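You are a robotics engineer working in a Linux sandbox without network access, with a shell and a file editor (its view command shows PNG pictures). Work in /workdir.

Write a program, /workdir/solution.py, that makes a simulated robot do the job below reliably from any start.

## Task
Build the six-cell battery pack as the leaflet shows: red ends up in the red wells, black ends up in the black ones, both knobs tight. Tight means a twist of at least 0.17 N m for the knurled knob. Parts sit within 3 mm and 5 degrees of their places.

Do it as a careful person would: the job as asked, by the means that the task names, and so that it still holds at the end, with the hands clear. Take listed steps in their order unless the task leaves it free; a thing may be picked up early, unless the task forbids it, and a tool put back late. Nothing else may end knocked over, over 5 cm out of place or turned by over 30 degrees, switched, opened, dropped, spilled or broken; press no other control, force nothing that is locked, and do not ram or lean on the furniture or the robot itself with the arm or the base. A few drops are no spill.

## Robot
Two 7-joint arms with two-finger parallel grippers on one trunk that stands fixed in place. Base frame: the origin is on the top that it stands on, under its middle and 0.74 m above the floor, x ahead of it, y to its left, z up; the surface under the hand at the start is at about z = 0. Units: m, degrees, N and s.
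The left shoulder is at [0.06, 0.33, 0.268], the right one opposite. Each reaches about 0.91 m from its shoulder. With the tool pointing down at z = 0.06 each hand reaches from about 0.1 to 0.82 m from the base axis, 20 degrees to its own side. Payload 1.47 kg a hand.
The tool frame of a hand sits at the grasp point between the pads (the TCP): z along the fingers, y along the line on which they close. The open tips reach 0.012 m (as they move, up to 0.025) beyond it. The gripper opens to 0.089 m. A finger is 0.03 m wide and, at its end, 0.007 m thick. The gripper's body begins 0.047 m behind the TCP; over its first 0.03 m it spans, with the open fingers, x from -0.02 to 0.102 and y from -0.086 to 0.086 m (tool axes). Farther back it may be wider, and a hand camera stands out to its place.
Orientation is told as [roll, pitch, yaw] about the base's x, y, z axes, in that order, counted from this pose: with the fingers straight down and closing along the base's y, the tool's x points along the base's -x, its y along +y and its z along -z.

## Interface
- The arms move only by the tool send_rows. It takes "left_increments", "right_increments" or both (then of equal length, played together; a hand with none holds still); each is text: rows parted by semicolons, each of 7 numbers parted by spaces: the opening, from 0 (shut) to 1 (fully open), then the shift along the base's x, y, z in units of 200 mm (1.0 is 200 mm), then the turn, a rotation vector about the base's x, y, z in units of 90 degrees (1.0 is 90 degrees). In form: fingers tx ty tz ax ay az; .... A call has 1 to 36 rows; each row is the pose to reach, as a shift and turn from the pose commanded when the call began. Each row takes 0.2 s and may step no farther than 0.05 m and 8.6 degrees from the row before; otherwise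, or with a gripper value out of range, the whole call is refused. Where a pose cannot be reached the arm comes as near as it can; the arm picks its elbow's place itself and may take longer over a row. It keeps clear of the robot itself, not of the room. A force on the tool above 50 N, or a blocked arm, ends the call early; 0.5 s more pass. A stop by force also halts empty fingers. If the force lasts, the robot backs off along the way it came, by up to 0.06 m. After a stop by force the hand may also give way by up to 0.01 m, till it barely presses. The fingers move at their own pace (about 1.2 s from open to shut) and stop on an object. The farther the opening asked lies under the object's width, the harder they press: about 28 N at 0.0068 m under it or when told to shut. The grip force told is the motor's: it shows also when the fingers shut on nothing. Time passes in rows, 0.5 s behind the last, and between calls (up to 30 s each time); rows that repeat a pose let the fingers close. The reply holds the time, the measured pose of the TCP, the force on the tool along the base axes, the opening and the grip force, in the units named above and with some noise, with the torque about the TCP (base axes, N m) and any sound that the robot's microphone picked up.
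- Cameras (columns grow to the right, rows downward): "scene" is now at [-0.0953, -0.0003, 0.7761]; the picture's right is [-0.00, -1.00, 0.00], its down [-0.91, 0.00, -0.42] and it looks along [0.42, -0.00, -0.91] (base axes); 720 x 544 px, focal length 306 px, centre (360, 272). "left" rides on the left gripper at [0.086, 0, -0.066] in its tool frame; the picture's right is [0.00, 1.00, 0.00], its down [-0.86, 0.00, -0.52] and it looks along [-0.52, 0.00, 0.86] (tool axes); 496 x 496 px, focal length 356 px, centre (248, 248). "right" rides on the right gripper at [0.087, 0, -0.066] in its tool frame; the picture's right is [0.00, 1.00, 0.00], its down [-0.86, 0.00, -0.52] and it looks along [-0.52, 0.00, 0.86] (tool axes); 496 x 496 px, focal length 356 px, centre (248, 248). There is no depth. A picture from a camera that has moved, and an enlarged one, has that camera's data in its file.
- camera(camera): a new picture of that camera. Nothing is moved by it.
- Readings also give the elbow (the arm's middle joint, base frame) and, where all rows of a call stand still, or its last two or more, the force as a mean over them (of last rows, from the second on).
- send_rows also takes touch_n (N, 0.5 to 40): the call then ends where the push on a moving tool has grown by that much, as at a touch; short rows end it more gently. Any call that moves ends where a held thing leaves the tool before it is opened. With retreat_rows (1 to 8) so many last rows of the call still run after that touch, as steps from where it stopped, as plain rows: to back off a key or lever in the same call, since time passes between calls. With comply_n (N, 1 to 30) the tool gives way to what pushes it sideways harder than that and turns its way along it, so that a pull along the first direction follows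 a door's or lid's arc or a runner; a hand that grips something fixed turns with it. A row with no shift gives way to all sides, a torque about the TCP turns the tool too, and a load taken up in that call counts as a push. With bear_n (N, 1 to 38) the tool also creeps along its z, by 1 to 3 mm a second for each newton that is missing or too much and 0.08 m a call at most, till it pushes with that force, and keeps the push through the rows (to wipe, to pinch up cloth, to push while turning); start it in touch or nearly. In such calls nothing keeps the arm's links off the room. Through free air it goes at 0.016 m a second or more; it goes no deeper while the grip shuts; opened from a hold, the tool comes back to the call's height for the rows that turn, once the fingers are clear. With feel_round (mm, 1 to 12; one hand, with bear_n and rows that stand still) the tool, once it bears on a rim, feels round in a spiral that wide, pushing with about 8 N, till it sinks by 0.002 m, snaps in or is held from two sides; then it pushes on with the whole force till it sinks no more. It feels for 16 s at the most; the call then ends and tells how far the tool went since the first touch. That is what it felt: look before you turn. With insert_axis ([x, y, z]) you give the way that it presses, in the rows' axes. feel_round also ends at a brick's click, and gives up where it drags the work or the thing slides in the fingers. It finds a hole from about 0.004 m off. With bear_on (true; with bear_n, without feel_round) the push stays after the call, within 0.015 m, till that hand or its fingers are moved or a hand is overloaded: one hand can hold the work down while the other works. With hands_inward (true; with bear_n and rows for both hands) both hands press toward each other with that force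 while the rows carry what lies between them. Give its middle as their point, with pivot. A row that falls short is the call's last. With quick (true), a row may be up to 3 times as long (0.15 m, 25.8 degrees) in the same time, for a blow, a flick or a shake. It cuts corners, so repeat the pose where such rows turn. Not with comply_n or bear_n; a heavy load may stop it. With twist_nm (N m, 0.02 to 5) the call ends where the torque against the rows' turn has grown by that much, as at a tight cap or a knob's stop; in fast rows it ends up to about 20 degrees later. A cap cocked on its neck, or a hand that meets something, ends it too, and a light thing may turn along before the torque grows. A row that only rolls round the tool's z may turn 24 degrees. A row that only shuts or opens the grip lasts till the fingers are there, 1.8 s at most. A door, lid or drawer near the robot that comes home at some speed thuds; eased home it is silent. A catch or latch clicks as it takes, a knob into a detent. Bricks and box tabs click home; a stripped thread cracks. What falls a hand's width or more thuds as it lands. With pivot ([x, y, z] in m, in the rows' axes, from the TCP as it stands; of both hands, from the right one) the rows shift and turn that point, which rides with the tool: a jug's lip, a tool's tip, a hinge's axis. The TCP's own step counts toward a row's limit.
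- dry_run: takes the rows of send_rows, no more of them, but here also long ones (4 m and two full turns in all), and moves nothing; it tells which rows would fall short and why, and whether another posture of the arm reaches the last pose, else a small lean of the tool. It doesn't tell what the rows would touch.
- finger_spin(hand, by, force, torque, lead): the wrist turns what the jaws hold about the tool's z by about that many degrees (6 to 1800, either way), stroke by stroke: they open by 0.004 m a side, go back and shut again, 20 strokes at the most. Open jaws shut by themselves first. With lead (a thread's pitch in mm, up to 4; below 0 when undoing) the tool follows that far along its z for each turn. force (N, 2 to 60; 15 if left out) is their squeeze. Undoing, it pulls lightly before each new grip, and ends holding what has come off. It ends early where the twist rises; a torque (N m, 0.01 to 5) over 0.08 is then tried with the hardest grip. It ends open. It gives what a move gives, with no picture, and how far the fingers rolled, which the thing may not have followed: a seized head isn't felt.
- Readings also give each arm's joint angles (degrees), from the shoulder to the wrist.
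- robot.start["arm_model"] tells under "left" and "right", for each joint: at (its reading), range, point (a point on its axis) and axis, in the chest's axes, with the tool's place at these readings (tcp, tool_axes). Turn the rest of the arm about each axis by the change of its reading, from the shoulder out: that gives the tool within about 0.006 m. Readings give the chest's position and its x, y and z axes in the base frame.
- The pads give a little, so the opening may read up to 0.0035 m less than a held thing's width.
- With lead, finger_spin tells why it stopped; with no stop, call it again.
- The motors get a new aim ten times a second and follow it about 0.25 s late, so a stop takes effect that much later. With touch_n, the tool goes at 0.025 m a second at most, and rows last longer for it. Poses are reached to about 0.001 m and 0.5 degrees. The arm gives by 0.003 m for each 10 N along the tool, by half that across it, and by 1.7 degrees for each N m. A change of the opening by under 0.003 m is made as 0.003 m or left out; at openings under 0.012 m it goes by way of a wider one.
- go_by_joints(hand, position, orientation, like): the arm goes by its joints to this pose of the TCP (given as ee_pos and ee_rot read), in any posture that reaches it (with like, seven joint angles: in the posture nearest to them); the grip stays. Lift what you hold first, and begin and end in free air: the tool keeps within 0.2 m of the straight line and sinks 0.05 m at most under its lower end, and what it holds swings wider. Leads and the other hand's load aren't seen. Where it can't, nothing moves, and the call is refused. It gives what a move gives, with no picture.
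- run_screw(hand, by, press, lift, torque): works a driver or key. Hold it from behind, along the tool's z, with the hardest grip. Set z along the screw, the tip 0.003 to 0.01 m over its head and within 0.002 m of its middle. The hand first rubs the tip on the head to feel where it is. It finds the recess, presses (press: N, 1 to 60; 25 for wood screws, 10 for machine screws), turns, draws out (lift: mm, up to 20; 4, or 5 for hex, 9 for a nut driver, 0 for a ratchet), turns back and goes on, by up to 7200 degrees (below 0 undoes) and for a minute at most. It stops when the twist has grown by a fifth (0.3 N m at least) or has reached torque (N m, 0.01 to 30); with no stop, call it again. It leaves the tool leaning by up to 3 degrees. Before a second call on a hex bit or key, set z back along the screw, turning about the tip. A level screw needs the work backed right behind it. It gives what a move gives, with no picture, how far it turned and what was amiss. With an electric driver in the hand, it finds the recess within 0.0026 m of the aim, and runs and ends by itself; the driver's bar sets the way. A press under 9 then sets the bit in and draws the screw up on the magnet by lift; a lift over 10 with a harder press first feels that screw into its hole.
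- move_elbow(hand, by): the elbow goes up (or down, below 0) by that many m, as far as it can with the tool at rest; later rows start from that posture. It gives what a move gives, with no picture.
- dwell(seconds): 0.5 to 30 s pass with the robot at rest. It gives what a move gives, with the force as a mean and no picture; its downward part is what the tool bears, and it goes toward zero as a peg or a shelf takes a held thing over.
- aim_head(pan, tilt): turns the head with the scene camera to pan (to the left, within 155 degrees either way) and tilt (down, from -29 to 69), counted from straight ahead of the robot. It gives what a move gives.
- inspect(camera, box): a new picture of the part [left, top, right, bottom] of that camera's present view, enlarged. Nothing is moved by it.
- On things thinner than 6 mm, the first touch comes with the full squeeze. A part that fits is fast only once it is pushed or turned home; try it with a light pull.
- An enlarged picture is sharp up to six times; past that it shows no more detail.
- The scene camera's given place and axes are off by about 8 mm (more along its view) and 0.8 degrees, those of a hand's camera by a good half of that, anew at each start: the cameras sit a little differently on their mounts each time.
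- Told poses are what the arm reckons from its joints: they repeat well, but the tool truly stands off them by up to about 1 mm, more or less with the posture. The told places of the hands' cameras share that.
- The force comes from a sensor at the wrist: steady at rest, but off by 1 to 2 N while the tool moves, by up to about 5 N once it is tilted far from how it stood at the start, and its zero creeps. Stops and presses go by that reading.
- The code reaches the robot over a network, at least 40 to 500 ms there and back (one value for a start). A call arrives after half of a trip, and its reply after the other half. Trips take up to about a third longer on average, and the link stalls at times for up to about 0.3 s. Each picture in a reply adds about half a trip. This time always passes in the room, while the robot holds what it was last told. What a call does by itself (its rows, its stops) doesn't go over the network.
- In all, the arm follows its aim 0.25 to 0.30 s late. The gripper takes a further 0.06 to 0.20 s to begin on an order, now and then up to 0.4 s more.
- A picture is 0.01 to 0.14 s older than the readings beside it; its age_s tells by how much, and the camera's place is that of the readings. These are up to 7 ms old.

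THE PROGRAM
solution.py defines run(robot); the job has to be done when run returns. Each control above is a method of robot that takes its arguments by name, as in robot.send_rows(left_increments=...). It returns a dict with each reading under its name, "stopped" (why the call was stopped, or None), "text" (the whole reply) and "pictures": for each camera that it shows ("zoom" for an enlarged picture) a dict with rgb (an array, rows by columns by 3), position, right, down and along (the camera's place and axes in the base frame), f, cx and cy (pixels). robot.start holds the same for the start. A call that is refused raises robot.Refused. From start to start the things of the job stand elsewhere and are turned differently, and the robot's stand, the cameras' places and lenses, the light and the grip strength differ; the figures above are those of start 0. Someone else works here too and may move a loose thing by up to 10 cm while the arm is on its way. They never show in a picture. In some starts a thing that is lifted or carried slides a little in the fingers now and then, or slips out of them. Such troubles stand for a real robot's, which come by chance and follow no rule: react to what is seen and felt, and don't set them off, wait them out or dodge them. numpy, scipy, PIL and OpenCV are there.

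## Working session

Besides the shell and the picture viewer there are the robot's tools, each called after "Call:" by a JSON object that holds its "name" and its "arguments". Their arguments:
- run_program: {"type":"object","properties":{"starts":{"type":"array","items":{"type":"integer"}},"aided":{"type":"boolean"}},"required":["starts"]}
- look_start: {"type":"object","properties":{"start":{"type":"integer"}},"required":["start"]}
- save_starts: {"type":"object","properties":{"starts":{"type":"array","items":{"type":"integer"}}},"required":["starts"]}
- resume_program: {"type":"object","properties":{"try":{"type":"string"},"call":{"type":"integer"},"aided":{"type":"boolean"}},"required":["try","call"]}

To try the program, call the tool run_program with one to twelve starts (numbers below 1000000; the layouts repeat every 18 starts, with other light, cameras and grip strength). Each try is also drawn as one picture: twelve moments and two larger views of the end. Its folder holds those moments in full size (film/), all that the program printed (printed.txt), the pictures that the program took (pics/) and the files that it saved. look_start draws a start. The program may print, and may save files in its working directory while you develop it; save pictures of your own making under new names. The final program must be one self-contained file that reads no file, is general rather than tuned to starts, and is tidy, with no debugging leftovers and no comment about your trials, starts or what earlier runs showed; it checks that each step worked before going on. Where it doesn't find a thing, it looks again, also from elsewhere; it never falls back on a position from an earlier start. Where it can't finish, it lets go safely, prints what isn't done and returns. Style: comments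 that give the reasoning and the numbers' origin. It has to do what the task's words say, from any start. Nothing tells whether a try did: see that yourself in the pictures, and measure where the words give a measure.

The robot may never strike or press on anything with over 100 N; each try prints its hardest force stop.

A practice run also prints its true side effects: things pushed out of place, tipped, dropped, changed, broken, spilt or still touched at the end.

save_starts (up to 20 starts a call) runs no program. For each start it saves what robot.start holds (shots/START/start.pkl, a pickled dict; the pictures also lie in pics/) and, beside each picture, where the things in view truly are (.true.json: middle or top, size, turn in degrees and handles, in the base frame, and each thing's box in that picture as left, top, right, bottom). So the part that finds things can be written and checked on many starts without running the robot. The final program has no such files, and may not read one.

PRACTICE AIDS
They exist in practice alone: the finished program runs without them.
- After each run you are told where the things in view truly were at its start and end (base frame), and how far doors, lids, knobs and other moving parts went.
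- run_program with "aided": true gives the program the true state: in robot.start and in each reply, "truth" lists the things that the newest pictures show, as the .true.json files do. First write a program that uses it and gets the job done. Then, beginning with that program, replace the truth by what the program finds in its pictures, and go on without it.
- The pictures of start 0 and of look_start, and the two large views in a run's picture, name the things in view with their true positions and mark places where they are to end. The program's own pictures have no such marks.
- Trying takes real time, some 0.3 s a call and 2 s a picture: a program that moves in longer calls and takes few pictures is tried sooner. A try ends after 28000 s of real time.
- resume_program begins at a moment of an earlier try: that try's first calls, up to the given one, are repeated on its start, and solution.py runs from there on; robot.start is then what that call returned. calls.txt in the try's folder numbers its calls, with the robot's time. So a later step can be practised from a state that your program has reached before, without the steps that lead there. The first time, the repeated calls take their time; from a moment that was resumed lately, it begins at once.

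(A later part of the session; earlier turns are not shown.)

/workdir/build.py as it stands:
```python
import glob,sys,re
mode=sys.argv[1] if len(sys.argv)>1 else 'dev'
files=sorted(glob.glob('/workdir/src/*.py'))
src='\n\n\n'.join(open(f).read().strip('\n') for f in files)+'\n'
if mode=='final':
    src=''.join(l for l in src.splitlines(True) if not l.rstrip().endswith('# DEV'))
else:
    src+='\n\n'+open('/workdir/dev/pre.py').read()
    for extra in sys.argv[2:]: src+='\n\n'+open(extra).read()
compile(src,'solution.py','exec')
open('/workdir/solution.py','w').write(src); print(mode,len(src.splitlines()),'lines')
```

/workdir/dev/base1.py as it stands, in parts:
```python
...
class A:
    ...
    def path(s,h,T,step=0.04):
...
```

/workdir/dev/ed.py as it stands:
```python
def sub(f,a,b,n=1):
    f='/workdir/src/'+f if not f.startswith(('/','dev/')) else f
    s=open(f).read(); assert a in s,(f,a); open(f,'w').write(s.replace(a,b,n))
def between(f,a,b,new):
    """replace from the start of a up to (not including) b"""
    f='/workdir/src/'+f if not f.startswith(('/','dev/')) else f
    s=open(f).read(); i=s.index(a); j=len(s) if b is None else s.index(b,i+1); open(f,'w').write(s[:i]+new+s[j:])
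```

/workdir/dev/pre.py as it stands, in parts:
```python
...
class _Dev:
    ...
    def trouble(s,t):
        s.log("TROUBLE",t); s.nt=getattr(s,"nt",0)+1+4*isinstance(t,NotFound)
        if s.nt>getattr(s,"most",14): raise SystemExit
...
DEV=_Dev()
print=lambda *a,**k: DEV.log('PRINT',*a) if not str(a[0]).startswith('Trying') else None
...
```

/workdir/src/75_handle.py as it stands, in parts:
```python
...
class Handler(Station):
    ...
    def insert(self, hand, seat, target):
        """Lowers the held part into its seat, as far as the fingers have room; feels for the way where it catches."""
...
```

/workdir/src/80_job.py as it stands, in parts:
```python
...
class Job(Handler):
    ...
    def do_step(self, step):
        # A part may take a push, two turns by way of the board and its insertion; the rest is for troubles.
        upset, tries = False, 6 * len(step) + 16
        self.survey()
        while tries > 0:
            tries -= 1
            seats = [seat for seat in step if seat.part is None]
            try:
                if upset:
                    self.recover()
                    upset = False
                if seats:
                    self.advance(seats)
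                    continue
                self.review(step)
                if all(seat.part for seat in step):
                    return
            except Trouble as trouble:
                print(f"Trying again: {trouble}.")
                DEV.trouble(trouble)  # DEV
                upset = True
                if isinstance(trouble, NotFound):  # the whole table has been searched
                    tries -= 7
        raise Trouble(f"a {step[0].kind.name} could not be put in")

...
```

```bash
cd /workdir; cat > /tmp/e.py <<'EOF'
import sys; sys.path.insert(0,'/workdir/dev')
from ed import *
sub('80_job.py','''            except Trouble as trouble:
                print(f"Trying again: {trouble}.")
                DEV.trouble(trouble)  # DEV
                upset = True
''','''            except (Trouble, ValueError) as trouble:  # the latter from a fit to a picture that shows too little
                print(f"Trying again: {trouble}.")
                DEV.trouble(trouble)  # DEV
                upset = True
''')
sub('80_job.py','''    except Trouble as trouble:
        print(f"Stopped: {trouble}.")''','''    except (Trouble, ValueError) as trouble:
        print(f"Stopped: {trouble}.")''')
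EOF
python3 /tmp/e.py; python3 build.py dev; cp -r src /tmp/src_bak9
```

```text
dev 2420 lines
```

Call:
{"name": "run_program", "arguments": {"starts": [87,88,89,90,91,92,93,94,95,96,97,98], "aided": false}}

```text
start 87: the program ran to its end; ended at 1818 s after 814 calls; force stops 0; side effects: none; picture: runs/037_start87/film.png
truly, at the start (base frame, m): round cell middle [0.305, 0.24, 0.047], turned 89.0 degrees; round cell middle [0.302, 0.185, 0.047], turned -164.0 degrees; round cell middle [0.335, 0.115, 0.047], turned 10.0 degrees; round cell middle [0.405, 0.21, 0.047], turned 60.0 degrees; round cell middle [0.405, 0.15, 0.047], turned 110.0 degrees; round cell middle [0.431, -0.044, 0.047], turned 100.0 degrees; cell grid middle [0.405, -0.18, 0.019], turned -90.0 degrees; contact bridge middle [0.432, -0.348, 0.014], turned -124.0 degrees; contact bridge middle [0.285, -0.324, 0.018], turned 134.0 degrees; contact bridge middle [0.232, -0.141, 0.018], turned -27.0 degrees; pack cover middle [0.3, -0.18, 0.025], turned -90.0 degrees; knurled knob middle [0.393, 0.296, 0.012], turned -4.0 degrees; knurled knob middle [0.255, -0.058, 0.019], turned 132.0 degrees; pack leaflet middle [0.604, 0.038, 0.133], turned -89.0 degrees; cell carrier middle [0.32, -0.023, 0.063], turned -90.0 degrees; pack kit board middle [0.35, -0.03, 0.017], turned -90.0 degrees
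truly, at the end (base frame, m): round cell middle [0.307, -0.054, 0.051], turned 91.0 degrees; round cell middle [0.333, -0.005, 0.051], turned 7.0 degrees; round cell middle [0.308, -0.029, 0.051], turned 29.0 degrees; round cell middle [0.332, -0.055, 0.051], turned 74.0 degrees; round cell middle [0.308, -0.005, 0.051], turned 113.0 degrees; cell grid middle [0.32, -0.03, 0.083], turned -90.0 degrees; contact bridge middle [0.319, -0.054, 0.092], turned 90.0 degrees; pack cover middle [0.319, -0.03, 0.104], turned -91.0 degrees; knurled knob middle [0.32, -0.078, 0.115], turned 78.0 degrees; knurled knob middle [0.32, 0.018, 0.115], turned -41.0 degrees; ball bearing middle [0.295, -0.66, 0.023], turned -90.0 degrees; motor jig middle [0.33, -0.8, 0.043], turned -90.0 degrees; brass spacer middle [0.39, -0.66, 0.024], turned -90.0 degrees; stator parts board middle [0.35, -0.61, 0.017], turned -90.0 degrees; ball bearing middle [0.295, -0.555, 0.023], turned -90.0 degrees; blue plug middle [0.412, 0.648, 0.008], turned 180.0 degrees

start 88: the program ran to its end; ended at 1827 s after 832 calls; force stops 0; side effects: none; picture: runs/037_start88/film.png
truly, at the start (base frame, m): round cell middle [0.29, 0.263, 0.047], turned -150.0 degrees; round cell middle [0.333, 0.064, 0.047], turned -80.0 degrees; round cell middle [0.335, 0.115, 0.047], turned 10.0 degrees; round cell middle [0.405, 0.21, 0.047], turned 60.0 degrees; round cell middle [0.405, 0.15, 0.047], turned 110.0 degrees; round cell middle [0.39, 0.056, 0.047], turned 116.0 degrees; cell grid middle [0.405, -0.18, 0.019], turned -90.0 degrees; contact bridge middle [0.274, -0.319, 0.018], turned -119.0 degrees; contact bridge middle [0.376, -0.314, 0.018], turned 110.0 degrees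; contact bridge middle [0.226, -0.228, 0.016], turned -125.0 degrees; pack cover middle [0.3, -0.18, 0.025], turned -90.0 degrees; knurled knob middle [0.222, 0.201, 0.013], turned 118.0 degrees; knurled knob middle [0.29, 0.108, 0.019], turned -136.0 degrees; cell carrier middle [0.32, -0.023, 0.063], turned -90.0 degrees; pack leaflet middle [0.589, -0.16, 0.133], turned -91.0 degrees; pack kit board middle [0.35, -0.03, 0.017], turned -90.0 degrees
truly, at the end (base frame, m): round cell middle [0.307, -0.054, 0.051], turned 127.0 degrees; round cell middle [0.332, -0.029, 0.051], turned -75.0 degrees; round cell middle [0.333, -0.054, 0.051], turned -124.0 degrees; round cell middle [0.332, -0.004, 0.051], turned -24.0 degrees; round cell middle [0.307, -0.029, 0.051], turned 9.0 degrees; round cell middle [0.307, -0.005, 0.051], turned 6.0 degrees; cell grid middle [0.32, -0.029, 0.083], turned -90.0 degrees; contact bridge middle [0.32, -0.054, 0.092], turned 91.0 degrees; pack cover middle [0.319, -0.029, 0.104], turned -90.0 degrees; knurled knob middle [0.32, -0.077, 0.116], turned -101.0 degrees; knurled knob middle [0.319, 0.019, 0.115], turned 151.0 degrees; ball bearing middle [0.295, -0.66, 0.023], turned -90.0 degrees; yellow plug middle [0.332, 0.72, 0.006], turned -180.0 degrees; motor jig middle [0.33, -0.8, 0.043], turned -90.0 degrees; brass spacer middle [0.39, -0.66, 0.024], turned -90.0 degrees; stator parts board middle [0.35, -0.61, 0.017], turned -90.0 degrees

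start 89: the program ran to its end; ended at 3427 s after 1613 calls; force stops 0; side effects: none; picture: runs/037_start89/film.png
truly, at the start (base frame, m): round cell middle [0.301, 0.385, 0.047], turned -173.0 degrees; round cell middle [0.245, 0.224, 0.047], turned -19.0 degrees; round cell middle [0.335, 0.265, 0.047], turned 10.0 degrees; round cell middle [0.405, 0.36, 0.047], turned 60.0 degrees; round cell middle [0.405, 0.3, 0.047], turned 110.0 degrees; round cell middle [0.418, 0.084, 0.047], turned 89.0 degrees; cell grid middle [0.4, -0.068, 0.019], turned -166.0 degrees; contact bridge middle [0.24, 0.017, 0.018], turned -20.0 degrees; contact bridge middle [0.277, -0.141, 0.018], turned 129.0 degrees; contact bridge middle [0.433, -0.156, 0.018], turned 117.0 degrees; pack cover middle [0.3, -0.03, 0.025], turned -90.0 degrees; knurled knob middle [0.284, 0.276, 0.019], turned 69.0 degrees; knurled knob middle [0.407, 0.425, 0.019], turned -2.0 degrees; cell carrier middle [0.32, 0.127, 0.063], turned -90.0 degrees; pack kit board middle [0.35, 0.12, 0.017], turned -90.0 degrees; pack leaflet middle [0.588, 0.152, 0.133], turned -91.0 degrees
truly, at the end (base frame, m): round cell middle [0.308, 0.145, 0.051], turned 148.0 degrees; round cell middle [0.332, 0.095, 0.051], turned 148.0 degrees; round cell middle [0.333, 0.145, 0.051], turned 25.0 degrees; round cell middle [0.307, 0.095, 0.051], turned 102.0 degrees; round cell middle [0.333, 0.12, 0.051], turned -59.0 degrees; round cell middle [0.307, 0.12, 0.051], turned 161.0 degrees; cell grid middle [0.32, 0.12, 0.083], turned 89.0 degrees; pack cover middle [0.319, 0.12, 0.104], turned -90.0 degrees; knurled knob middle [0.32, 0.168, 0.115], turned 42.0 degrees; knurled knob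 middle [0.319, 0.072, 0.115], turned -163.0 degrees; axle collar middle [0.295, -0.795, 0.022], turned -90.0 degrees; rotor bell middle [0.385, -0.8, 0.033], turned -90.0 degrees; motor jig middle [0.33, -0.65, 0.043], turned -90.0 degrees; rotor parts board middle [0.35, -0.84, 0.017], turned -90.0 degrees; ball bearing middle [0.295, -0.51, 0.023], turned -90.0 degrees; brass spacer middle [0.39, -0.51, 0.024], turned -90.0 degrees

start 90: the program ran to its end; ended at 2174 s after 1032 calls; force stops 0; side effects: none; picture: runs/037_start90/film.png
truly, at the start (base frame, m): round cell middle [0.143, 0.077, 0.01], turned -93.0 degrees; round cell middle [0.138, 0.167, 0.011], turned -92.0 degrees; round cell middle [0.285, 0.165, 0.047], turned 10.0 degrees; round cell middle [0.355, 0.26, 0.047], turned 60.0 degrees; round cell middle [0.355, 0.2, 0.047], turned 110.0 degrees; round cell middle [0.379, 0.112, 0.047], turned -93.0 degrees; cell grid middle [0.371, 0.0, 0.019], turned -86.0 degrees; contact bridge middle [0.267, -0.296, 0.016], turned 17.0 degrees; contact bridge middle [0.177, -0.078, 0.016], turned -52.0 degrees; contact bridge middle [0.385, -0.252, 0.018], turned -160.0 degrees; pack cover middle [0.25, -0.13, 0.025], turned -90.0 degrees; knurled knob middle [0.255, 0.29, 0.019], turned 110.0 degrees; knurled knob middle [0.397, 0.282, 0.019], turned -172.0 degrees; pack leaflet middle [0.552, 0.0, 0.133], turned -92.0 degrees; pack kit board middle [0.3, 0.02, 0.017], turned -90.0 degrees; cell carrier middle [0.27, 0.027, 0.063], turned -90.0 degrees
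truly, at the end (base frame, m): round cell middle [0.282, 0.02, 0.051], turned 170.0 degrees; round cell middle [0.258, -0.006, 0.051], turned 17.0 degrees; round cell middle [0.257, 0.02, 0.051], turned 32.0 degrees; round cell middle [0.282, -0.005, 0.051], turned -35.0 degrees; round cell middle [0.257, 0.044, 0.051], turned 119.0 degrees; cell grid middle [0.27, 0.02, 0.083], turned -89.0 degrees; contact bridge middle [0.27, -0.004, 0.092], turned 91.0 degrees; pack cover middle [0.27, 0.02, 0.104], turned -90.0 degrees; knurled knob middle [0.27, 0.068, 0.115], turned -146.0 degrees; knurled knob middle [0.27, -0.028, 0.115], turned -6.0 degrees; motor jig middle [0.28, -0.75, 0.043], turned -90.0 degrees; ball bearing middle [0.245, -0.61, 0.023], turned -90.0 degrees; blue plug middle [0.362, 0.698, 0.008], turned 180.0 degrees; brass spacer middle [0.34, -0.61, 0.024], turned -90.0 degrees; axle collar middle [0.245, -0.895, 0.022], turned -90.0 degrees; stator parts board middle [0.3, -0.56, 0.017], turned -90.0 degrees

start 91: the program ran to its end; ended at 1976 s after 996 calls; force stops 0; side effects: none; picture: runs/037_start91/film.png
truly, at the start (base frame, m): round cell middle [0.264, 0.067, 0.047], turned 94.0 degrees; round cell middle [0.332, 0.264, 0.016], turned 10.0 degrees; round cell middle [0.335, 0.065, 0.047], turned 10.0 degrees; round cell middle [0.405, 0.16, 0.047], turned 60.0 degrees; round cell middle [0.405, 0.1, 0.047], turned 110.0 degrees; round cell middle [0.406, -0.03, 0.047], turned -166.0 degrees; cell grid middle [0.411, -0.155, 0.019], turned 105.0 degrees; contact bridge middle [0.257, -0.385, 0.018], turned -63.0 degrees; contact bridge middle [0.373, -0.35, 0.018], turned -12.0 degrees; contact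 bridge middle [0.219, -0.219, 0.013], turned 153.0 degrees; pack cover middle [0.3, -0.23, 0.025], turned -90.0 degrees; knurled knob middle [0.251, 0.194, 0.019], turned 38.0 degrees; knurled knob middle [0.239, -0.079, 0.019], turned 80.0 degrees; cell carrier middle [0.32, -0.073, 0.063], turned -90.0 degrees; pack kit board middle [0.35, -0.08, 0.017], turned -90.0 degrees; pack leaflet middle [0.599, -0.132, 0.133], turned -93.0 degrees
truly, at the end (base frame, m): round cell middle [0.307, -0.105, 0.051], turned 179.0 degrees; round cell middle [0.332, -0.055, 0.051], turned -97.0 degrees; round cell middle [0.307, -0.08, 0.051], turned -53.0 degrees; round cell middle [0.332, -0.105, 0.051], turned 150.0 degrees; round cell middle [0.307, -0.055, 0.051], turned -158.0 degrees; cell grid middle [0.32, -0.08, 0.083], turned 90.0 degrees; pack cover middle [0.32, -0.08, 0.104], turned -90.0 degrees; knurled knob middle [0.319, -0.032, 0.115], turned 51.0 degrees; knurled knob middle [0.32, -0.128, 0.115], turned 108.0 degrees; ball bearing middle [0.295, -0.71, 0.023], turned -90.0 degrees; brass spacer middle [0.39, -0.71, 0.024], turned -90.0 degrees; ball bearing middle [0.295, -0.605, 0.023], turned -90.0 degrees; stator parts board middle [0.35, -0.66, 0.017], turned -90.0 degrees; wound stator middle [0.381, -0.631, 0.025], turned -55.0 degrees; motor jig middle [0.33, -0.85, 0.043], turned -90.0 degrees; red lead middle [0.292, 0.85, 0.003]

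start 92: the program ran to its end; ended at 1661 s after 868 calls; force stops 0; side effects: none; picture: runs/037_start92/film.png
truly, at the start (base frame, m): round cell middle [0.26, 0.267, 0.047], turned -60.0 degrees; round cell middle [0.14, 0.161, 0.01], turned -92.0 degrees; round cell middle [0.285, 0.115, 0.047], turned 10.0 degrees; round cell middle [0.355, 0.21, 0.047], turned 60.0 degrees; round cell middle [0.355, 0.15, 0.047], turned 110.0 degrees; round cell middle [0.394, 0.134, 0.047], turned 103.0 degrees; cell grid middle [0.355, -0.18, 0.019], turned -90.0 degrees; contact bridge middle [0.171, -0.124, 0.014], turned 136.0 degrees; contact bridge middle [0.307, -0.344, 0.016], turned 18.0 degrees; contact bridge middle [0.362, -0.277, 0.018], turned -121.0 degrees; pack cover middle [0.25, -0.18, 0.025], turned -90.0 degrees; knurled knob middle [0.211, 0.293, 0.012], turned -166.0 degrees; knurled knob middle [0.209, -0.007, 0.019], turned 109.0 degrees; pack leaflet middle [0.56, -0.096, 0.133], turned -88.0 degrees; cell carrier middle [0.27, -0.023, 0.063], turned -90.0 degrees; pack kit board middle [0.3, -0.03, 0.017], turned -90.0 degrees
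truly, at the end (base frame, m): round cell middle [0.282, -0.029, 0.051], turned -89.0 degrees; round cell middle [0.257, -0.055, 0.051], turned -161.0 degrees; round cell middle [0.282, -0.054, 0.051], turned -152.0 degrees; round cell middle [0.282, -0.004, 0.051], turned -99.0 degrees; round cell middle [0.257, -0.03, 0.051], turned -34.0 degrees; round cell middle [0.258, -0.004, 0.051], turned 32.0 degrees; cell grid middle [0.27, -0.029, 0.083], turned -90.0 degrees; pack cover middle [0.27, -0.029, 0.104], turned -90.0 degrees; knurled knob middle [0.27, -0.078, 0.115], turned -19.0 degrees; knurled knob middle [0.27, 0.018, 0.115], turned -30.0 degrees; ball bearing middle [0.245, -0.66, 0.023], turned -90.0 degrees; brass spacer middle [0.34, -0.66, 0.024], turned -90.0 degrees; motor jig middle [0.28, -0.8, 0.043], turned -90.0 degrees; stator parts board middle [0.3, -0.61, 0.017], turned -90.0 degrees; wound stator middle [0.331, -0.581, 0.025], turned -55.0 degrees; ball bearing middle [0.245, -0.555, 0.023], turned -90.0 degrees

start 93: the program ran to its end; ended at 1657 s after 886 calls; force stops 0; side effects: none; picture: runs/037_start93/film.png
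truly, at the start (base frame, m): round cell middle [0.399, 0.311, 0.047], turned -8.0 degrees; round cell middle [0.137, 0.232, 0.01], turned -94.0 degrees; round cell middle [0.285, 0.165, 0.047], turned 10.0 degrees; round cell middle [0.355, 0.26, 0.047], turned 60.0 degrees; round cell middle [0.355, 0.2, 0.047], turned 110.0 degrees; round cell middle [0.356, -0.035, 0.047], turned 13.0 degrees; cell grid middle [0.355, -0.13, 0.019], turned -90.0 degrees; contact bridge middle [0.19, -0.219, 0.018], turned -123.0 degrees; contact bridge middle [0.166, -0.114, 0.006], turned 1.0 degrees; contact bridge middle [0.179, -0.026, 0.016], turned 82.0 degrees; pack cover middle [0.25, -0.13, 0.025], turned -90.0 degrees; knurled knob middle [0.29, 0.119, 0.019], turned -122.0 degrees; knurled knob middle [0.212, 0.023, 0.019], turned 149.0 degrees; pack leaflet middle [0.538, 0.064, 0.133], turned -91.0 degrees; pack kit board middle [0.3, 0.02, 0.017], turned -90.0 degrees; cell carrier middle [0.27, 0.027, 0.063], turned -90.0 degrees
truly, at the end (base frame, m): round cell middle [0.282, 0.02, 0.051], turned -154.0 degrees; round cell middle [0.258, -0.005, 0.051], turned 98.0 degrees; round cell middle [0.283, -0.005, 0.051], turned 165.0 degrees; round cell middle [0.283, 0.045, 0.051], turned -89.0 degrees; round cell middle [0.258, 0.019, 0.051], turned -54.0 degrees; round cell middle [0.257, 0.044, 0.051], turned -52.0 degrees; cell grid middle [0.27, 0.02, 0.083], turned -89.0 degrees; pack cover middle [0.269, 0.019, 0.104], turned -90.0 degrees; knurled knob middle [0.27, 0.068, 0.115], turned 165.0 degrees; knurled knob middle [0.27, -0.028, 0.115], turned -43.0 degrees; motor jig middle [0.28, -0.75, 0.043], turned -90.0 degrees; ball bearing middle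 [0.245, -0.61, 0.023], turned -90.0 degrees; blue plug middle [0.362, 0.698, 0.008], turned 180.0 degrees; brass spacer middle [0.34, -0.61, 0.024], turned -90.0 degrees; axle collar middle [0.245, -0.895, 0.022], turned -90.0 degrees; stator parts board middle [0.3, -0.56, 0.017], turned -90.0 degrees

start 94: the program ran to its end; ended at 1590 s after 834 calls; force stops 0; side effects: none; picture: runs/037_start94/film.png
truly, at the start (base frame, m): round cell middle [0.195, 0.33, 0.01], turned 90.0 degrees; round cell middle [0.302, 0.326, 0.047], turned 30.0 degrees; round cell middle [0.335, 0.165, 0.047], turned 10.0 degrees; round cell middle [0.405, 0.26, 0.047], turned 60.0 degrees; round cell middle [0.405, 0.2, 0.047], turned 110.0 degrees; round cell middle [0.427, 0.105, 0.047], turned 84.0 degrees; cell grid middle [0.405, -0.13, 0.019], turned -90.0 degrees; contact bridge middle [0.277, -0.227, 0.018], turned 6.0 degrees; contact bridge middle [0.236, -0.006, 0.018], turned -87.0 degrees; contact bridge middle [0.334, -0.302, 0.011], turned -100.0 degrees; pack cover middle [0.3, -0.13, 0.025], turned -90.0 degrees; knurled knob middle [0.266, 0.156, 0.019], turned -98.0 degrees; knurled knob middle [0.336, 0.125, 0.019], turned 80.0 degrees; cell carrier middle [0.32, 0.027, 0.063], turned -90.0 degrees; pack kit board middle [0.35, 0.02, 0.017], turned -90.0 degrees; pack leaflet middle [0.611, -0.001, 0.133], turned -89.0 degrees
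truly, at the end (base frame, m): round cell middle [0.308, -0.005, 0.051], turned 53.0 degrees; round cell middle [0.308, 0.045, 0.051], turned 174.0 degrees; round cell middle [0.332, -0.005, 0.051], turned -143.0 degrees; round cell middle [0.332, 0.045, 0.051], turned -89.0 degrees; round cell middle [0.307, 0.02, 0.051], turned 52.0 degrees; round cell middle [0.333, 0.02, 0.051], turned 60.0 degrees; cell grid middle [0.32, 0.02, 0.083], turned -91.0 degrees; pack cover middle [0.32, 0.019, 0.104], turned -90.0 degrees; knurled knob middle [0.32, 0.068, 0.115], turned -163.0 degrees; knurled knob middle [0.32, -0.028, 0.115], turned 88.0 degrees; motor jig middle [0.33, -0.75, 0.043], turned -90.0 degrees; ball bearing middle [0.295, -0.61, 0.023], turned -90.0 degrees; brass spacer middle [0.39, -0.61, 0.024], turned -90.0 degrees; blue plug middle [0.412, 0.698, 0.008], turned 180.0 degrees; stator parts board middle [0.35, -0.56, 0.017], turned -90.0 degrees; ball bearing middle [0.295, -0.505, 0.023], turned -90.0 degrees

start 95: the program ran to its end; ended at 1719 s after 736 calls; force stops 0; side effects: none; picture: runs/037_start95/film.png
truly, at the start (base frame, m): round cell middle [0.29, 0.238, 0.047], turned -60.0 degrees; round cell middle [0.245, 0.094, 0.047], turned -174.0 degrees; round cell middle [0.335, 0.165, 0.047], turned 10.0 degrees; round cell middle [0.405, 0.26, 0.047], turned 60.0 degrees; round cell middle [0.405, 0.2, 0.047], turned 110.0 degrees; round cell middle [0.36, 0.117, 0.047], turned -34.0 degrees; cell grid middle [0.405, -0.13, 0.019], turned -90.0 degrees; contact bridge middle [0.317, -0.256, 0.018], turned 97.0 degrees; contact bridge middle [0.216, -0.155, 0.006], turned -180.0 degrees; contact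 bridge middle [0.441, -0.298, 0.015], turned 175.0 degrees; pack cover middle [0.3, -0.13, 0.025], turned -90.0 degrees; knurled knob middle [0.243, -0.017, 0.019], turned -52.0 degrees; knurled knob middle [0.264, 0.054, 0.019], turned -95.0 degrees; pack leaflet middle [0.609, 0.041, 0.133], turned -92.0 degrees; cell carrier middle [0.32, 0.027, 0.063], turned -90.0 degrees; pack kit board middle [0.35, 0.02, 0.017], turned -90.0 degrees
truly, at the end (base frame, m): round cell middle [0.307, 0.045, 0.051], turned 147.0 degrees; round cell middle [0.332, 0.02, 0.051], turned 111.0 degrees; round cell middle [0.332, 0.045, 0.051], turned -106.0 degrees; round cell middle [0.332, -0.005, 0.051], turned -84.0 degrees; round cell middle [0.307, 0.02, 0.051], turned -16.0 degrees; round cell middle [0.308, -0.005, 0.051], turned -126.0 degrees; cell grid middle [0.32, 0.02, 0.083], turned -90.0 degrees; pack cover middle [0.32, 0.02, 0.104], turned -90.0 degrees; knurled knob middle [0.32, 0.068, 0.115], turned 164.0 degrees; knurled knob middle [0.32, -0.028, 0.115], turned 4.0 degrees; motor jig middle [0.33, -0.75, 0.043], turned -90.0 degrees; ball bearing middle [0.295, -0.61, 0.023], turned -90.0 degrees; brass spacer middle [0.39, -0.61, 0.024], turned -90.0 degrees; blue plug middle [0.412, 0.698, 0.008], turned -180.0 degrees; stator parts board middle [0.35, -0.56, 0.017], turned -90.0 degrees; ball bearing middle [0.295, -0.505, 0.023], turned -90.0 degrees

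start 96: the program ran to its end; ended at 1605 s after 763 calls; force stops 0; side effects: none; picture: runs/037_start96/film.png
truly, at the start (base frame, m): round cell middle [0.292, 0.145, 0.047], turned -10.0 degrees; round cell middle [0.421, 0.367, 0.01], turned -2.0 degrees; round cell middle [0.335, 0.165, 0.047], turned 10.0 degrees; round cell middle [0.405, 0.26, 0.047], turned 60.0 degrees; round cell middle [0.405, 0.2, 0.047], turned 110.0 degrees; round cell middle [0.379, 0.112, 0.047], turned 118.0 degrees; cell grid middle [0.405, -0.13, 0.019], turned -90.0 degrees; contact bridge middle [0.226, -0.254, 0.016], turned -124.0 degrees; contact bridge middle [0.33, -0.28, 0.018], turned -163.0 degrees; contact bridge middle [0.391, -0.258, 0.018], turned 48.0 degrees; pack cover middle [0.3, -0.13, 0.025], turned -90.0 degrees; knurled knob middle [0.24, 0.297, 0.019], turned -46.0 degrees; knurled knob middle [0.304, 0.291, 0.019], turned 67.0 degrees; pack leaflet middle [0.586, 0.001, 0.133], turned -90.0 degrees; cell carrier middle [0.32, 0.027, 0.063], turned -90.0 degrees; pack kit board middle [0.35, 0.02, 0.017], turned -90.0 degrees
truly, at the end (base frame, m): round cell middle [0.307, -0.005, 0.051], turned 40.0 degrees; round cell middle [0.307, 0.02, 0.051], turned -32.0 degrees; round cell middle [0.332, -0.005, 0.051], turned 2.0 degrees; round cell middle [0.332, 0.045, 0.051], turned 72.0 degrees; round cell middle [0.307, 0.045, 0.051], turned 24.0 degrees; cell grid middle [0.32, 0.021, 0.083], turned -90.0 degrees; pack cover middle [0.32, 0.021, 0.104], turned -90.0 degrees; knurled knob middle [0.32, -0.028, 0.115], turned 163.0 degrees; knurled knob middle [0.32, 0.068, 0.115], turned 125.0 degrees; motor jig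 middle [0.33, -0.75, 0.043], turned -90.0 degrees; ball bearing middle [0.295, -0.61, 0.023], turned -90.0 degrees; brass spacer middle [0.39, -0.61, 0.024], turned -90.0 degrees; blue plug middle [0.412, 0.698, 0.008], turned -180.0 degrees; stator parts board middle [0.35, -0.56, 0.017], turned -90.0 degrees; ball bearing middle [0.295, -0.505, 0.023], turned -90.0 degrees; wound stator middle [0.381, -0.531, 0.025], turned -55.0 degrees

start 97: the program ran to its end; ended at 2179 s after 1125 calls; force stops 0; side effects: none; picture: runs/037_start97/film.png
truly, at the start (base frame, m): round cell middle [0.256, 0.181, 0.047], turned 35.0 degrees; round cell middle [0.189, 0.315, 0.01], turned 0.0 degrees; round cell middle [0.285, 0.115, 0.047], turned 10.0 degrees; round cell middle [0.355, 0.21, 0.047], turned 60.0 degrees; round cell middle [0.355, 0.15, 0.047], turned 110.0 degrees; round cell middle [0.377, -0.01, 0.047], turned 138.0 degrees; cell grid middle [0.38, -0.182, 0.019], turned -85.0 degrees; contact bridge middle [0.165, -0.16, 0.011], turned -6.0 degrees; contact bridge middle [0.239, -0.297, 0.018], turned -39.0 degrees; contact bridge middle [0.393, -0.304, 0.018], turned -19.0 degrees; pack cover middle [0.25, -0.18, 0.025], turned -90.0 degrees; knurled knob middle [0.14, 0.232, 0.007], turned -110.0 degrees; knurled knob middle [0.247, 0.102, 0.019], turned 6.0 degrees; pack leaflet middle [0.553, 0.006, 0.133], turned -93.0 degrees; pack kit board middle [0.3, -0.03, 0.017], turned -90.0 degrees; cell carrier middle [0.27, -0.023, 0.063], turned -90.0 degrees
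truly, at the end (base frame, m): round cell middle [0.258, -0.005, 0.051], turned 50.0 degrees; round cell middle [0.258, -0.055, 0.051], turned 98.0 degrees; round cell middle [0.282, -0.004, 0.051], turned 53.0 degrees; round cell middle [0.257, -0.03, 0.051], turned 95.0 degrees; round cell middle [0.283, -0.055, 0.051], turned 143.0 degrees; round cell middle [0.282, -0.03, 0.051], turned -157.0 degrees; cell grid middle [0.27, -0.03, 0.083], turned -90.0 degrees; pack cover middle [0.27, -0.03, 0.104], turned -89.0 degrees; knurled knob middle [0.27, -0.078, 0.115], turned 22.0 degrees; knurled knob middle [0.27, 0.018, 0.115], turned 163.0 degrees; ball bearing middle [0.245, -0.66, 0.023], turned -90.0 degrees; brass spacer middle [0.34, -0.66, 0.024], turned -90.0 degrees; motor jig middle [0.28, -0.8, 0.043], turned -90.0 degrees; stator parts board middle [0.3, -0.61, 0.017], turned -90.0 degrees; wound stator middle [0.331, -0.581, 0.025], turned -55.0 degrees; ball bearing middle [0.245, -0.555, 0.023], turned -90.0 degrees

start 98: the program ran to its end; ended at 1366 s after 712 calls; force stops 0; side effects: none; picture: runs/037_start98/film.png
truly, at the start (base frame, m): round cell middle [0.295, 0.116, 0.047], turned 162.0 degrees; round cell middle [0.238, 0.18, 0.047], turned -41.0 degrees; round cell middle [0.335, 0.165, 0.047], turned 10.0 degrees; round cell middle [0.405, 0.26, 0.047], turned 60.0 degrees; round cell middle [0.405, 0.2, 0.047], turned 110.0 degrees; round cell middle [0.386, -0.015, 0.047], turned 151.0 degrees; cell grid middle [0.391, -0.116, 0.019], turned -118.0 degrees; contact bridge middle [0.219, -0.275, 0.014], turned 65.0 degrees; contact bridge middle [0.348, -0.223, 0.018], turned 13.0 degrees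; contact bridge middle [0.416, -0.285, 0.018], turned 172.0 degrees; pack cover middle [0.3, -0.13, 0.025], turned -90.0 degrees; knurled knob middle [0.363, 0.301, 0.019], turned -11.0 degrees; knurled knob middle [0.232, 0.1, 0.019], turned 42.0 degrees; pack leaflet middle [0.603, 0.002, 0.133], turned -86.0 degrees; cell carrier middle [0.32, 0.027, 0.063], turned -90.0 degrees; pack kit board middle [0.35, 0.02, 0.017], turned -90.0 degrees
truly, at the end (base frame, m): round cell middle [0.308, 0.045, 0.051], turned 56.0 degrees; round cell middle [0.333, 0.045, 0.051], turned -117.0 degrees; round cell middle [0.307, 0.02, 0.051], turned -10.0 degrees; round cell middle [0.332, -0.005, 0.051], turned -29.0 degrees; round cell middle [0.307, -0.005, 0.051], turned -108.0 degrees; cell grid middle [0.32, 0.021, 0.083], turned -90.0 degrees; pack cover middle [0.321, 0.02, 0.104], turned -90.0 degrees; knurled knob middle [0.32, 0.068, 0.115], turned 1.0 degrees; knurled knob middle [0.32, -0.028, 0.115], turned 174.0 degrees; motor jig middle [0.33, -0.75, 0.043], turned -90.0 degrees; ball bearing middle [0.295, -0.61, 0.023], turned -90.0 degrees; brass spacer middle [0.39, -0.61, 0.024], turned -90.0 degrees; blue plug middle [0.412, 0.698, 0.008], turned -180.0 degrees; stator parts board middle [0.35, -0.56, 0.017], turned -90.0 degrees; ball bearing middle [0.295, -0.505, 0.023], turned -90.0 degrees; wound stator middle [0.381, -0.531, 0.025], turned -55.0 degrees
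```

```bash
cd /workdir; cat dev/sum.sh; for r in runs/037_*; do echo "== $r $(grep -c DONE $r/log.txt) done"; grep -E "TROUBLE|PRINT|CRASH|ABORT|GAVE|nudged|rummage" $r/log.txt | cut -c1-190; done
```

```text
#!/bin/bash
# summary of runs: dev/sum.sh 014
for d in /workdir/runs/$1_*; do L=$d/log.txt; echo "== $(basename $d): done $(grep -c ' DONE' $L) pecks $(grep -c ' peck' $L) stage $(grep -c ' STAGE' $L) $(tail -1 $L)"; grep -E "${2:-TROUBLE|CRASH|GAVE|ABORT|Error|dragged|PRINT N}" $L | cut -c1-${3:-170}; done
== runs/037_start87 13 done
 492.8 rummage cell [399.8 -29.4  38. ] None
 533.0 rummage cell [219.8 -29.6  38. ] None
 562.5 rummage cell [399.6 170.6  38. ] ('(404.7 210.4 47.4|y-19.5 t180.0)', '0.78')
1818.3 PRINT The pack is built and both knobs are tight.
== runs/037_start88 13 done
 547.9 TROUBLE the right arm was stopped on its way: stopped in row 8 (right hand): the held thing left the tool; the commanded pose is now the measured one
 560.4 rummage grid [ 363.  -105.   151.8] ('(375.5 -126.1 22.5|y-90.6 t8.6)', '0.97')
1368.8 TROUBLE the knob has moved
1827.1 PRINT The pack is built and both knobs are tight.
== runs/037_start89 13 done
 273.3 TROUBLE the cell does not sit in the fingers as it should
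 376.7 TROUBLE the cell does not sit in the fingers as it should
 507.4 TROUBLE the cell does not sit in the fingers as it should
 603.2 TROUBLE the cell does not sit in the fingers as it should
 701.3 TROUBLE the cell does not sit in the fingers as it should
 804.6 TROUBLE the cell does not sit in the fingers as it should
 908.3 TROUBLE the cell does not sit in the fingers as it should
1002.7 TROUBLE the cell does not sit in the fingers as it should
1585.3 TROUBLE the cell does not sit in the fingers as it should
1859.8 TROUBLE the fingers did not close on the cell
1922.4 TROUBLE the fingers did not close on the cell
1969.7 TROUBLE the fingers did not close on the cell
2032.3 TROUBLE the fingers did not close on the cell
3426.7 PRINT The pack is built and both knobs are tight.
== runs/037_start90 13 done
 416.0 TROUBLE the left arm was stopped on its way: stopped in row 7 (left hand): the held thing left the tool; the commanded pose is now the measured one
 426.9 rummage cell [122.9 152.1 160.3] ('(133.5 142.9 11.3|y54.0 t89.5)', '0.90')
 703.9 TROUBLE the left arm was stopped: stopped in row 4 (left hand): the held thing left the tool; the commanded pose is now the measured one
 715.7 rummage cell [355.7 200.4 118.9] ('(355.6 199.7 47.5|y-24.3 t180.0)', '0.87')
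 776.6 TROUBLE the left arm was stopped on its way: stopped in row 8 (left hand): the held thing left the tool; the commanded pose is now the measured one
 790.6 rummage cell [346.5 232.3 207.4] ('(347.2 232.7 47.3|y-19.2 t180.0)', '0.86')
2173.5 PRINT The pack is built and both knobs are tight.
== runs/037_start91 13 done
 158.6 TROUBLE the left arm was stopped: stopped in row 5 (left hand): the held thing left the tool; the commanded pose is now the measured one
 170.1 rummage cell [263.4  67.  118. ] ('(263.2 67.1 46.9|y-4.4 t0.0)', '0.93')
 419.1 TROUBLE the cell does not sit in the fingers as it should
 933.2 TROUBLE the left arm did not get freely to a pose
1047.4 TROUBLE the right arm was stopped on its way: stopped in row 4 (right hand): the held thing left the tool; the commanded pose is now the measured one
1058.9 rummage bridge [ 394.  -214.4  130.2] ('(400.8 -218.4 18.7|y-30.3 t0.0)', '0.84')
1155.9 rummage bridge [ 394.  -214.4  130.2] None
1167.3 rummage bridge [399. -80.  38.] None
1178.7 rummage bridge [219.  -79.9  38. ] None
1233.2 rummage bridge [399.1 120.   38. ] None
1256.9 rummage bridge [219.1 120.1  38. ] None
1279.1 rummage bridge [ 398.8 -280.    38. ] ('(256.0 -386.0 19.0|y-62.7 t0.0)', '0.82')
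1976.2 PRINT The pack is built and both knobs are tight.
== runs/037_start92 13 done
1661.0 PRINT The pack is built and both knobs are tight.
== runs/037_start93 13 done
1657.0 PRINT The pack is built and both knobs are tight.
== runs/037_start94 13 done
1590.1 PRINT The pack is built and both knobs are tight.
== runs/037_start95 13 done
1718.6 PRINT The pack is built and both knobs are tight.
== runs/037_start96 13 done
1288.5 TROUBLE the fingers did not close on the knob
1605.1 PRINT The pack is built and both knobs are tight.
== runs/037_start97 13 done
 277.9 TROUBLE the fingers did not close on the cell
 738.3 nudged [-28.   0.   0.] [ 0.1 -0.1  0.3]
 939.0 TROUBLE the left arm did not get freely to a pose
1155.1 TROUBLE the right arm was stopped: stopped in row 3 (right hand): the held thing left the tool; the commanded pose is now the measured one
1168.2 rummage cover [ 249.1 -180.6   63. ] ('(249.9 -181.8 25.0|y-90.8 t0.0)', '0.91')
2178.6 PRINT The pack is built and both knobs are tight.
== runs/037_start98 13 done
1366.4 PRINT The pack is built and both knobs are tight.
```

```bash
cd /workdir; grep -v "^.......    \.[0-9]* " runs/037_start89/log.txt | grep -v " hole " | cut -c1-170 | sed -n '1,75p'
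```

```text
  21.7 kit (321.0 120.1 48.8|y-90.5 t1.0) (320.1 120.4 49.1|y-90.5 t0.1) 0.9822485207100592
  67.8 mount left [-2.3  5.1 -2.5] [ 0.   0.1 -0.2] (320.0 122.3 35.1|y-90.0 t0.2) 0.8519736842105263
 108.1 mount right [-2.4  5.5 -0.6] [-0.4 -0.4  0.2] (320.7 119.5 38.9|y-90.0 t0.3) 0.8571428571428571
 108.1 head (321.5 120.6 47.0|y-90.6 t0.4) 0.8488576449912126
 108.1 survey co(301.2 -28.3 22.9|y-89.8 t0.0) gr(400.3 -66.1 18.5|y14.0 t0.0) ce(405.2 363.4 46.9|y-1.0 t180.0) ce(405.2 303.1 46.9|y-4.8 t180.0) ce(300.7 388.3 46.9|y-5
 127.1 examined cell (245.0 225.9 47.6|y72.8 t0.0) 0.83 was (244.9 226.7 46.7|y-0.3 t0.0)
 136.9 STAGE cell l c4.3 w21 gap6 at[ 0. -0. 39.] lean-9/+0 yaw-14 -> (400 22 t0) lean-9/+0 yaw-57
 150.2 confirm d[ 0.  -0.4  0.1] r[0. 0. 0.] 0.76
 159.3 held d[ 0.1  0.2 -0.2] r[-0.4 -0.3  0.1] 0.90 | loose d[ 0.3  0.2 -0.4] r[-0.4 -0.4  0.1] 0.91
 167.8 held d[ 0.   0.  -0.1] r[-0.1 -0.1  0. ] 0.96 | loose d[ 0.2  0.  -0.3] r[-0.1 -0.3  0. ] 0.95
 175.2 set down at d[0.3 0.9 0.8] r[-0.1  0.1  0.2]
 198.6 examined cell (300.4 386.6 47.5|y-96.6 t0.0) 0.86 was (300.7 388.3 46.9|y-5.4 t0.0)
 198.6 DIRECT cell l c3.3 w21 gap6 at[ 0.  0. 40.] lean+0/+0 yaw-74 -> (307 147 t0) lean+0/+0 yaw-113
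 204.7 confirm d[-0.1 -0.8  0.1] r[ 0.  -0.   0.3] 0.76
 213.1 held d[ 0.4  0.  -0.1] r[ 0.1 -0.2  0. ] 0.82 | loose d[ 0.8  0.  -0.6] r[ 0.1 -0.4  0. ] 0.82
 222.3 held d[ 0.2  0.  -0.2] r[-0.   0.1  0. ] 0.72 | loose d[ 0.8  0.  -0.9] r[ 0.  -0.2  0. ] 0.75
 222.3 carrier d[-0.4 -1.2  0.5] r[ 0. -0. -0.] 0.98
 225.9 miss [ 0.3 -0.2] d[ 0.1 -0.3 25.3] r[ 0.1 -0.2  0.2]
 232.5 peck (0, 0, 0) short 0 left 0.3 d[ -0.3   0.7 -25. ] r[0.  0.1 0. ]
 236.3 confirm d[-0.1 -0.2  0.4] r[ 0.9 -0.6  0. ] 0.76
 236.3 DONE the cell in well 1 (-24.8 -12.6 13.4|y-45.0 t1.1)
 246.1 examined cell (418.1 85.7 46.9|y-5.6 t0.0) 0.68 was (418.0 86.5 47.0|y-4.2 t0.0)
 246.1 DIRECT cell l c2.6 w21 gap6 at[ 0.  0. 40.] lean+0/+0 yaw-59 -> (332 122 t0) lean+0/+0 yaw-54
 254.6 confirm d[ 0.1 -0.2  0. ] r[ 0.  -0.   0.1] 0.57
 264.4 held d[0.3 0.1 0. ] r[-0.1 -0.1 -0. ] 0.64 | loose d[ 0.3  0.1 -0.1] r[-0.1 -0.1 -0. ] 0.65
 268.3 held d[-0. -0. -0.] r[-0.  0. -0.] 0.54 | loose d[-0.7  0.   1.1] r[-0.   0.4 -0. ] 0.56
 273.3 held d[ 0.1 -0.   0. ] r[ 0.1  0.3 -0. ] 0.44 | loose d[-0.  -0.   0.3] r[ 0.   0.5 -0. ] 0.39
 273.3 TROUBLE the cell does not sit in the fingers as it should
 320.7 survey co(301.1 -28.3 23.1|y-89.8 t0.0) gr(400.2 -66.1 18.5|y14.0 t0.0) ce(405.2 363.4 46.9|y-0.7 t180.0) ce(405.2 303.1 46.9|y-4.3 t180.0) ce(335.2 268.0 46.9|y0.
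 342.8 examined cell (400.0 23.8 46.9|y2.6 t0.0) 0.75 was (400.1 24.4 46.9|y-2.7 t0.0)
 342.8 DIRECT cell l c2.6 w21 gap6 at[ 0.  0. 40.] lean+0/+0 yaw-59 -> (332 122 t0) lean+0/+0 yaw-62
 355.5 confirm d[ 0.1 -0.2  0.1] r[ 0. -0.  0.] 0.70
 366.5 held d[-0.1  0.  -0.2] r[-0.1 -0.   0. ] 0.81 | loose d[ 0.4  0.  -0.9] r[-0.1 -0.3  0. ] 0.85
 370.5 held d[ 0. -0.  0.] r[-0.   0.1 -0. ] 0.61 | loose d[0.  0.  0.1] r[-0.   0.1 -0. ] 0.60
 376.7 held d[ 0.1 -0.  -0. ] r[ 0.   0.2 -0. ] 0.37 | loose d[ 0.2 -0.  -0.1] r[ 0.   0.2 -0. ] 0.38
 376.7 TROUBLE the cell does not sit in the fingers as it should
 428.2 survey co(301.2 -28.3 23.0|y-89.8 t0.0) gr(400.3 -66.1 18.5|y13.9 t0.0) ce(405.2 363.4 46.9|y-2.1 t180.0) ce(405.4 303.2 46.9|y-4.6 t180.0) ce(335.4 268.0 46.9|y1.
 462.4 examined cell (401.7 22.2 46.9|y-7.3 t0.0) 0.77 was (401.8 22.5 46.9|y-1.8 t0.0)
 477.3 DIRECT cell l c2.6 w21 gap6 at[ 0.  0. 40.] lean+0/+0 yaw-59 -> (332 122 t0) lean+0/+0 yaw-52
 488.5 confirm d[ 0.1 -0.3  0.1] r[ 0. -0.  0.] 0.71
 497.0 held d[ 0.1  0.  -0.1] r[-0.1 -0.1  0. ] 0.76 | loose d[ 0.8  0.  -1.1] r[-0.1 -0.4  0. ] 0.81
 501.1 held d[ 0.  0. -0.] r[-0. -0. -0.] 0.52 | loose d[-0.7  0.   1.1] r[-0.   0.4  0. ] 0.52
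 507.4 held d[ 0.1 -0.  -0. ] r[ 0.   0.3 -0. ] 0.36 | loose d[0.3 0.1 4.3] r[-0.   7.9  0. ] 0.36
 507.4 TROUBLE the cell does not sit in the fingers as it should
 557.2 survey co(301.2 -28.3 22.9|y-89.9 t0.0) gr(400.2 -66.1 18.5|y13.9 t0.0) ce(405.1 363.4 46.9|y2.4 t180.0) ce(405.2 303.2 46.9|y-2.9 t180.0) ce(335.2 268.0 46.9|y2.3
 577.0 examined cell (400.3 82.2 47.0|y-56.7 t0.0) 0.71 was (400.7 82.7 47.0|y1.3 t0.0)
 577.0 DIRECT cell l c2.6 w21 gap6 at[ 0.  0. 40.] lean+0/+0 yaw-74 -> (332 122 t0) lean+0/+0 yaw-63
 586.5 confirm d[ 0.1 -0.2  0.1] r[ 0.  -0.   0.2] 0.70
 595.2 held d[-0.1 -0.  -0.2] r[ 0.1 -0.2  0. ] 0.89 | loose d[ 0.4 -0.  -0.8] r[ 0.1 -0.4  0. ] 0.90
 598.1 held d[0.1 0.  0. ] r[ 0.  0. -0.] 0.60 | loose d[0.1 0.  0. ] r[ 0.  0. -0.] 0.59
 603.2 held d[ 0.1  0.  -0. ] r[ 0.   0.2 -0. ] 0.41 | loose d[ 0.2  0.  -0.1] r[ 0.   0.3 -0. ] 0.42
 603.2 TROUBLE the cell does not sit in the fingers as it should
 651.5 survey co(301.2 -28.3 22.9|y-89.9 t0.0) gr(400.2 -66.1 18.5|y14.0 t0.0) ce(405.1 363.4 46.9|y-0.3 t180.0) ce(405.2 303.1 46.9|y-4.0 t180.0) ce(335.2 267.9 46.9|y1.
 670.5 examined cell (399.6 82.6 46.9|y-44.8 t0.0) 0.72 was (399.8 83.3 47.1|y0.9 t0.0)
 670.5 DIRECT cell l c2.6 w21 gap6 at[ 0.  0. 40.] lean+0/+0 yaw-74 -> (332 122 t0) lean+0/+0 yaw-60
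 680.0 confirm d[ 0.  -0.3  0.1] r[ 0.  -0.   0.1] 0.67
 691.0 held d[-0.1 -0.  -0.2] r[ 0.1 -0.1 -0. ] 0.86 | loose d[ 0.5 -0.  -1.1] r[ 0.1 -0.5  0. ] 0.87
 693.9 held d[ 0.1  0.  -0. ] r[-0.  0.  0.] 0.55 | loose d[ 0.2  0.  -0.2] r[-0. -0.  0.] 0.56
 701.3 held d[ 0.1 -0.  -0. ] r[ 0.1  0.2 -0. ] 0.39 | loose d[ 0.2 -0.  -0.1] r[ 0.1  0.3 -0. ] 0.39
 701.3 TROUBLE the cell does not sit in the fingers as it should
 749.2 survey co(301.2 -28.3 22.9|y-89.9 t0.0) gr(400.3 -66.1 18.5|y13.9 t0.0) ce(405.2 363.4 46.9|y-0.8 t180.0) ce(405.2 303.2 46.9|y-3.6 t180.0) ce(335.3 268.0 46.9|y2.
 769.8 examined cell (399.9 22.8 46.6|y8.6 t0.0) 0.74 was (399.9 23.3 46.8|y-0.6 t0.0)
 769.8 DIRECT cell l c2.6 w21 gap6 at[ 0.  0. 40.] lean+0/+0 yaw-59 -> (332 122 t0) lean+0/+0 yaw-53
 785.9 confirm d[-0.3 -0.1  0.1] r[ 0.  -0.   0.1] 0.69
 795.6 held d[ 0.2 -0.1 -0.1] r[ 0.3  0.  -0. ] 0.75 | loose d[ 0.9 -0.1 -1.2] r[ 0.3 -0.4  0. ] 0.85
 799.5 held d[ 0.   0.1 -0. ] r[ 0.  0. -0.] 0.50 | loose d[ 0.5  0.1 -0.7] r[ 0.  -0.2 -0. ] 0.51
 804.6 held d[ 0.1 -0.   0. ] r[0.1 0.3 0. ] 0.41 | loose d[ 0.1 -0.   0.1] r[ 0.1  0.4 -0. ] 0.41
 804.6 TROUBLE the cell does not sit in the fingers as it should
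 853.5 survey co(301.2 -28.3 23.0|y-89.9 t0.0) gr(400.4 -66.1 18.5|y14.0 t0.0) ce(405.3 363.4 46.9|y-1.0 t180.0) ce(405.3 303.2 46.9|y-4.3 t180.0) ce(335.3 268.0 46.9|y0.
 873.7 examined cell (400.5 21.9 46.9|y-16.3 t0.0) 0.76 was (400.6 22.4 46.8|y-2.9 t0.0)
 873.7 DIRECT cell l c2.6 w21 gap6 at[ 0.  0. 40.] lean+0/+0 yaw-59 -> (332 122 t0) lean+0/+0 yaw-58
 888.6 confirm d[-0.3 -0.1  0. ] r[ 0. -0.  0.] 0.69
 898.4 held d[ 0.3  0.1 -0. ] r[-0.2 -0.1 -0. ] 0.68 | loose d[ 0.7  0.1 -0.8] r[-0.2 -0.3 -0. ] 0.74
 903.2 held d[0. 0. 0.] r[-0.  0. -0.] 0.57 | loose d[ 0.1  0.  -0.2] r[-0.1 -0.  -0. ] 0.55
 908.3 held d[ 0.1 -0.   0. ] r[ 0.   0.2 -0. ] 0.36 | loose d[ 0.  -0.   0.2] r[ 0.   0.4 -0. ] 0.38
```

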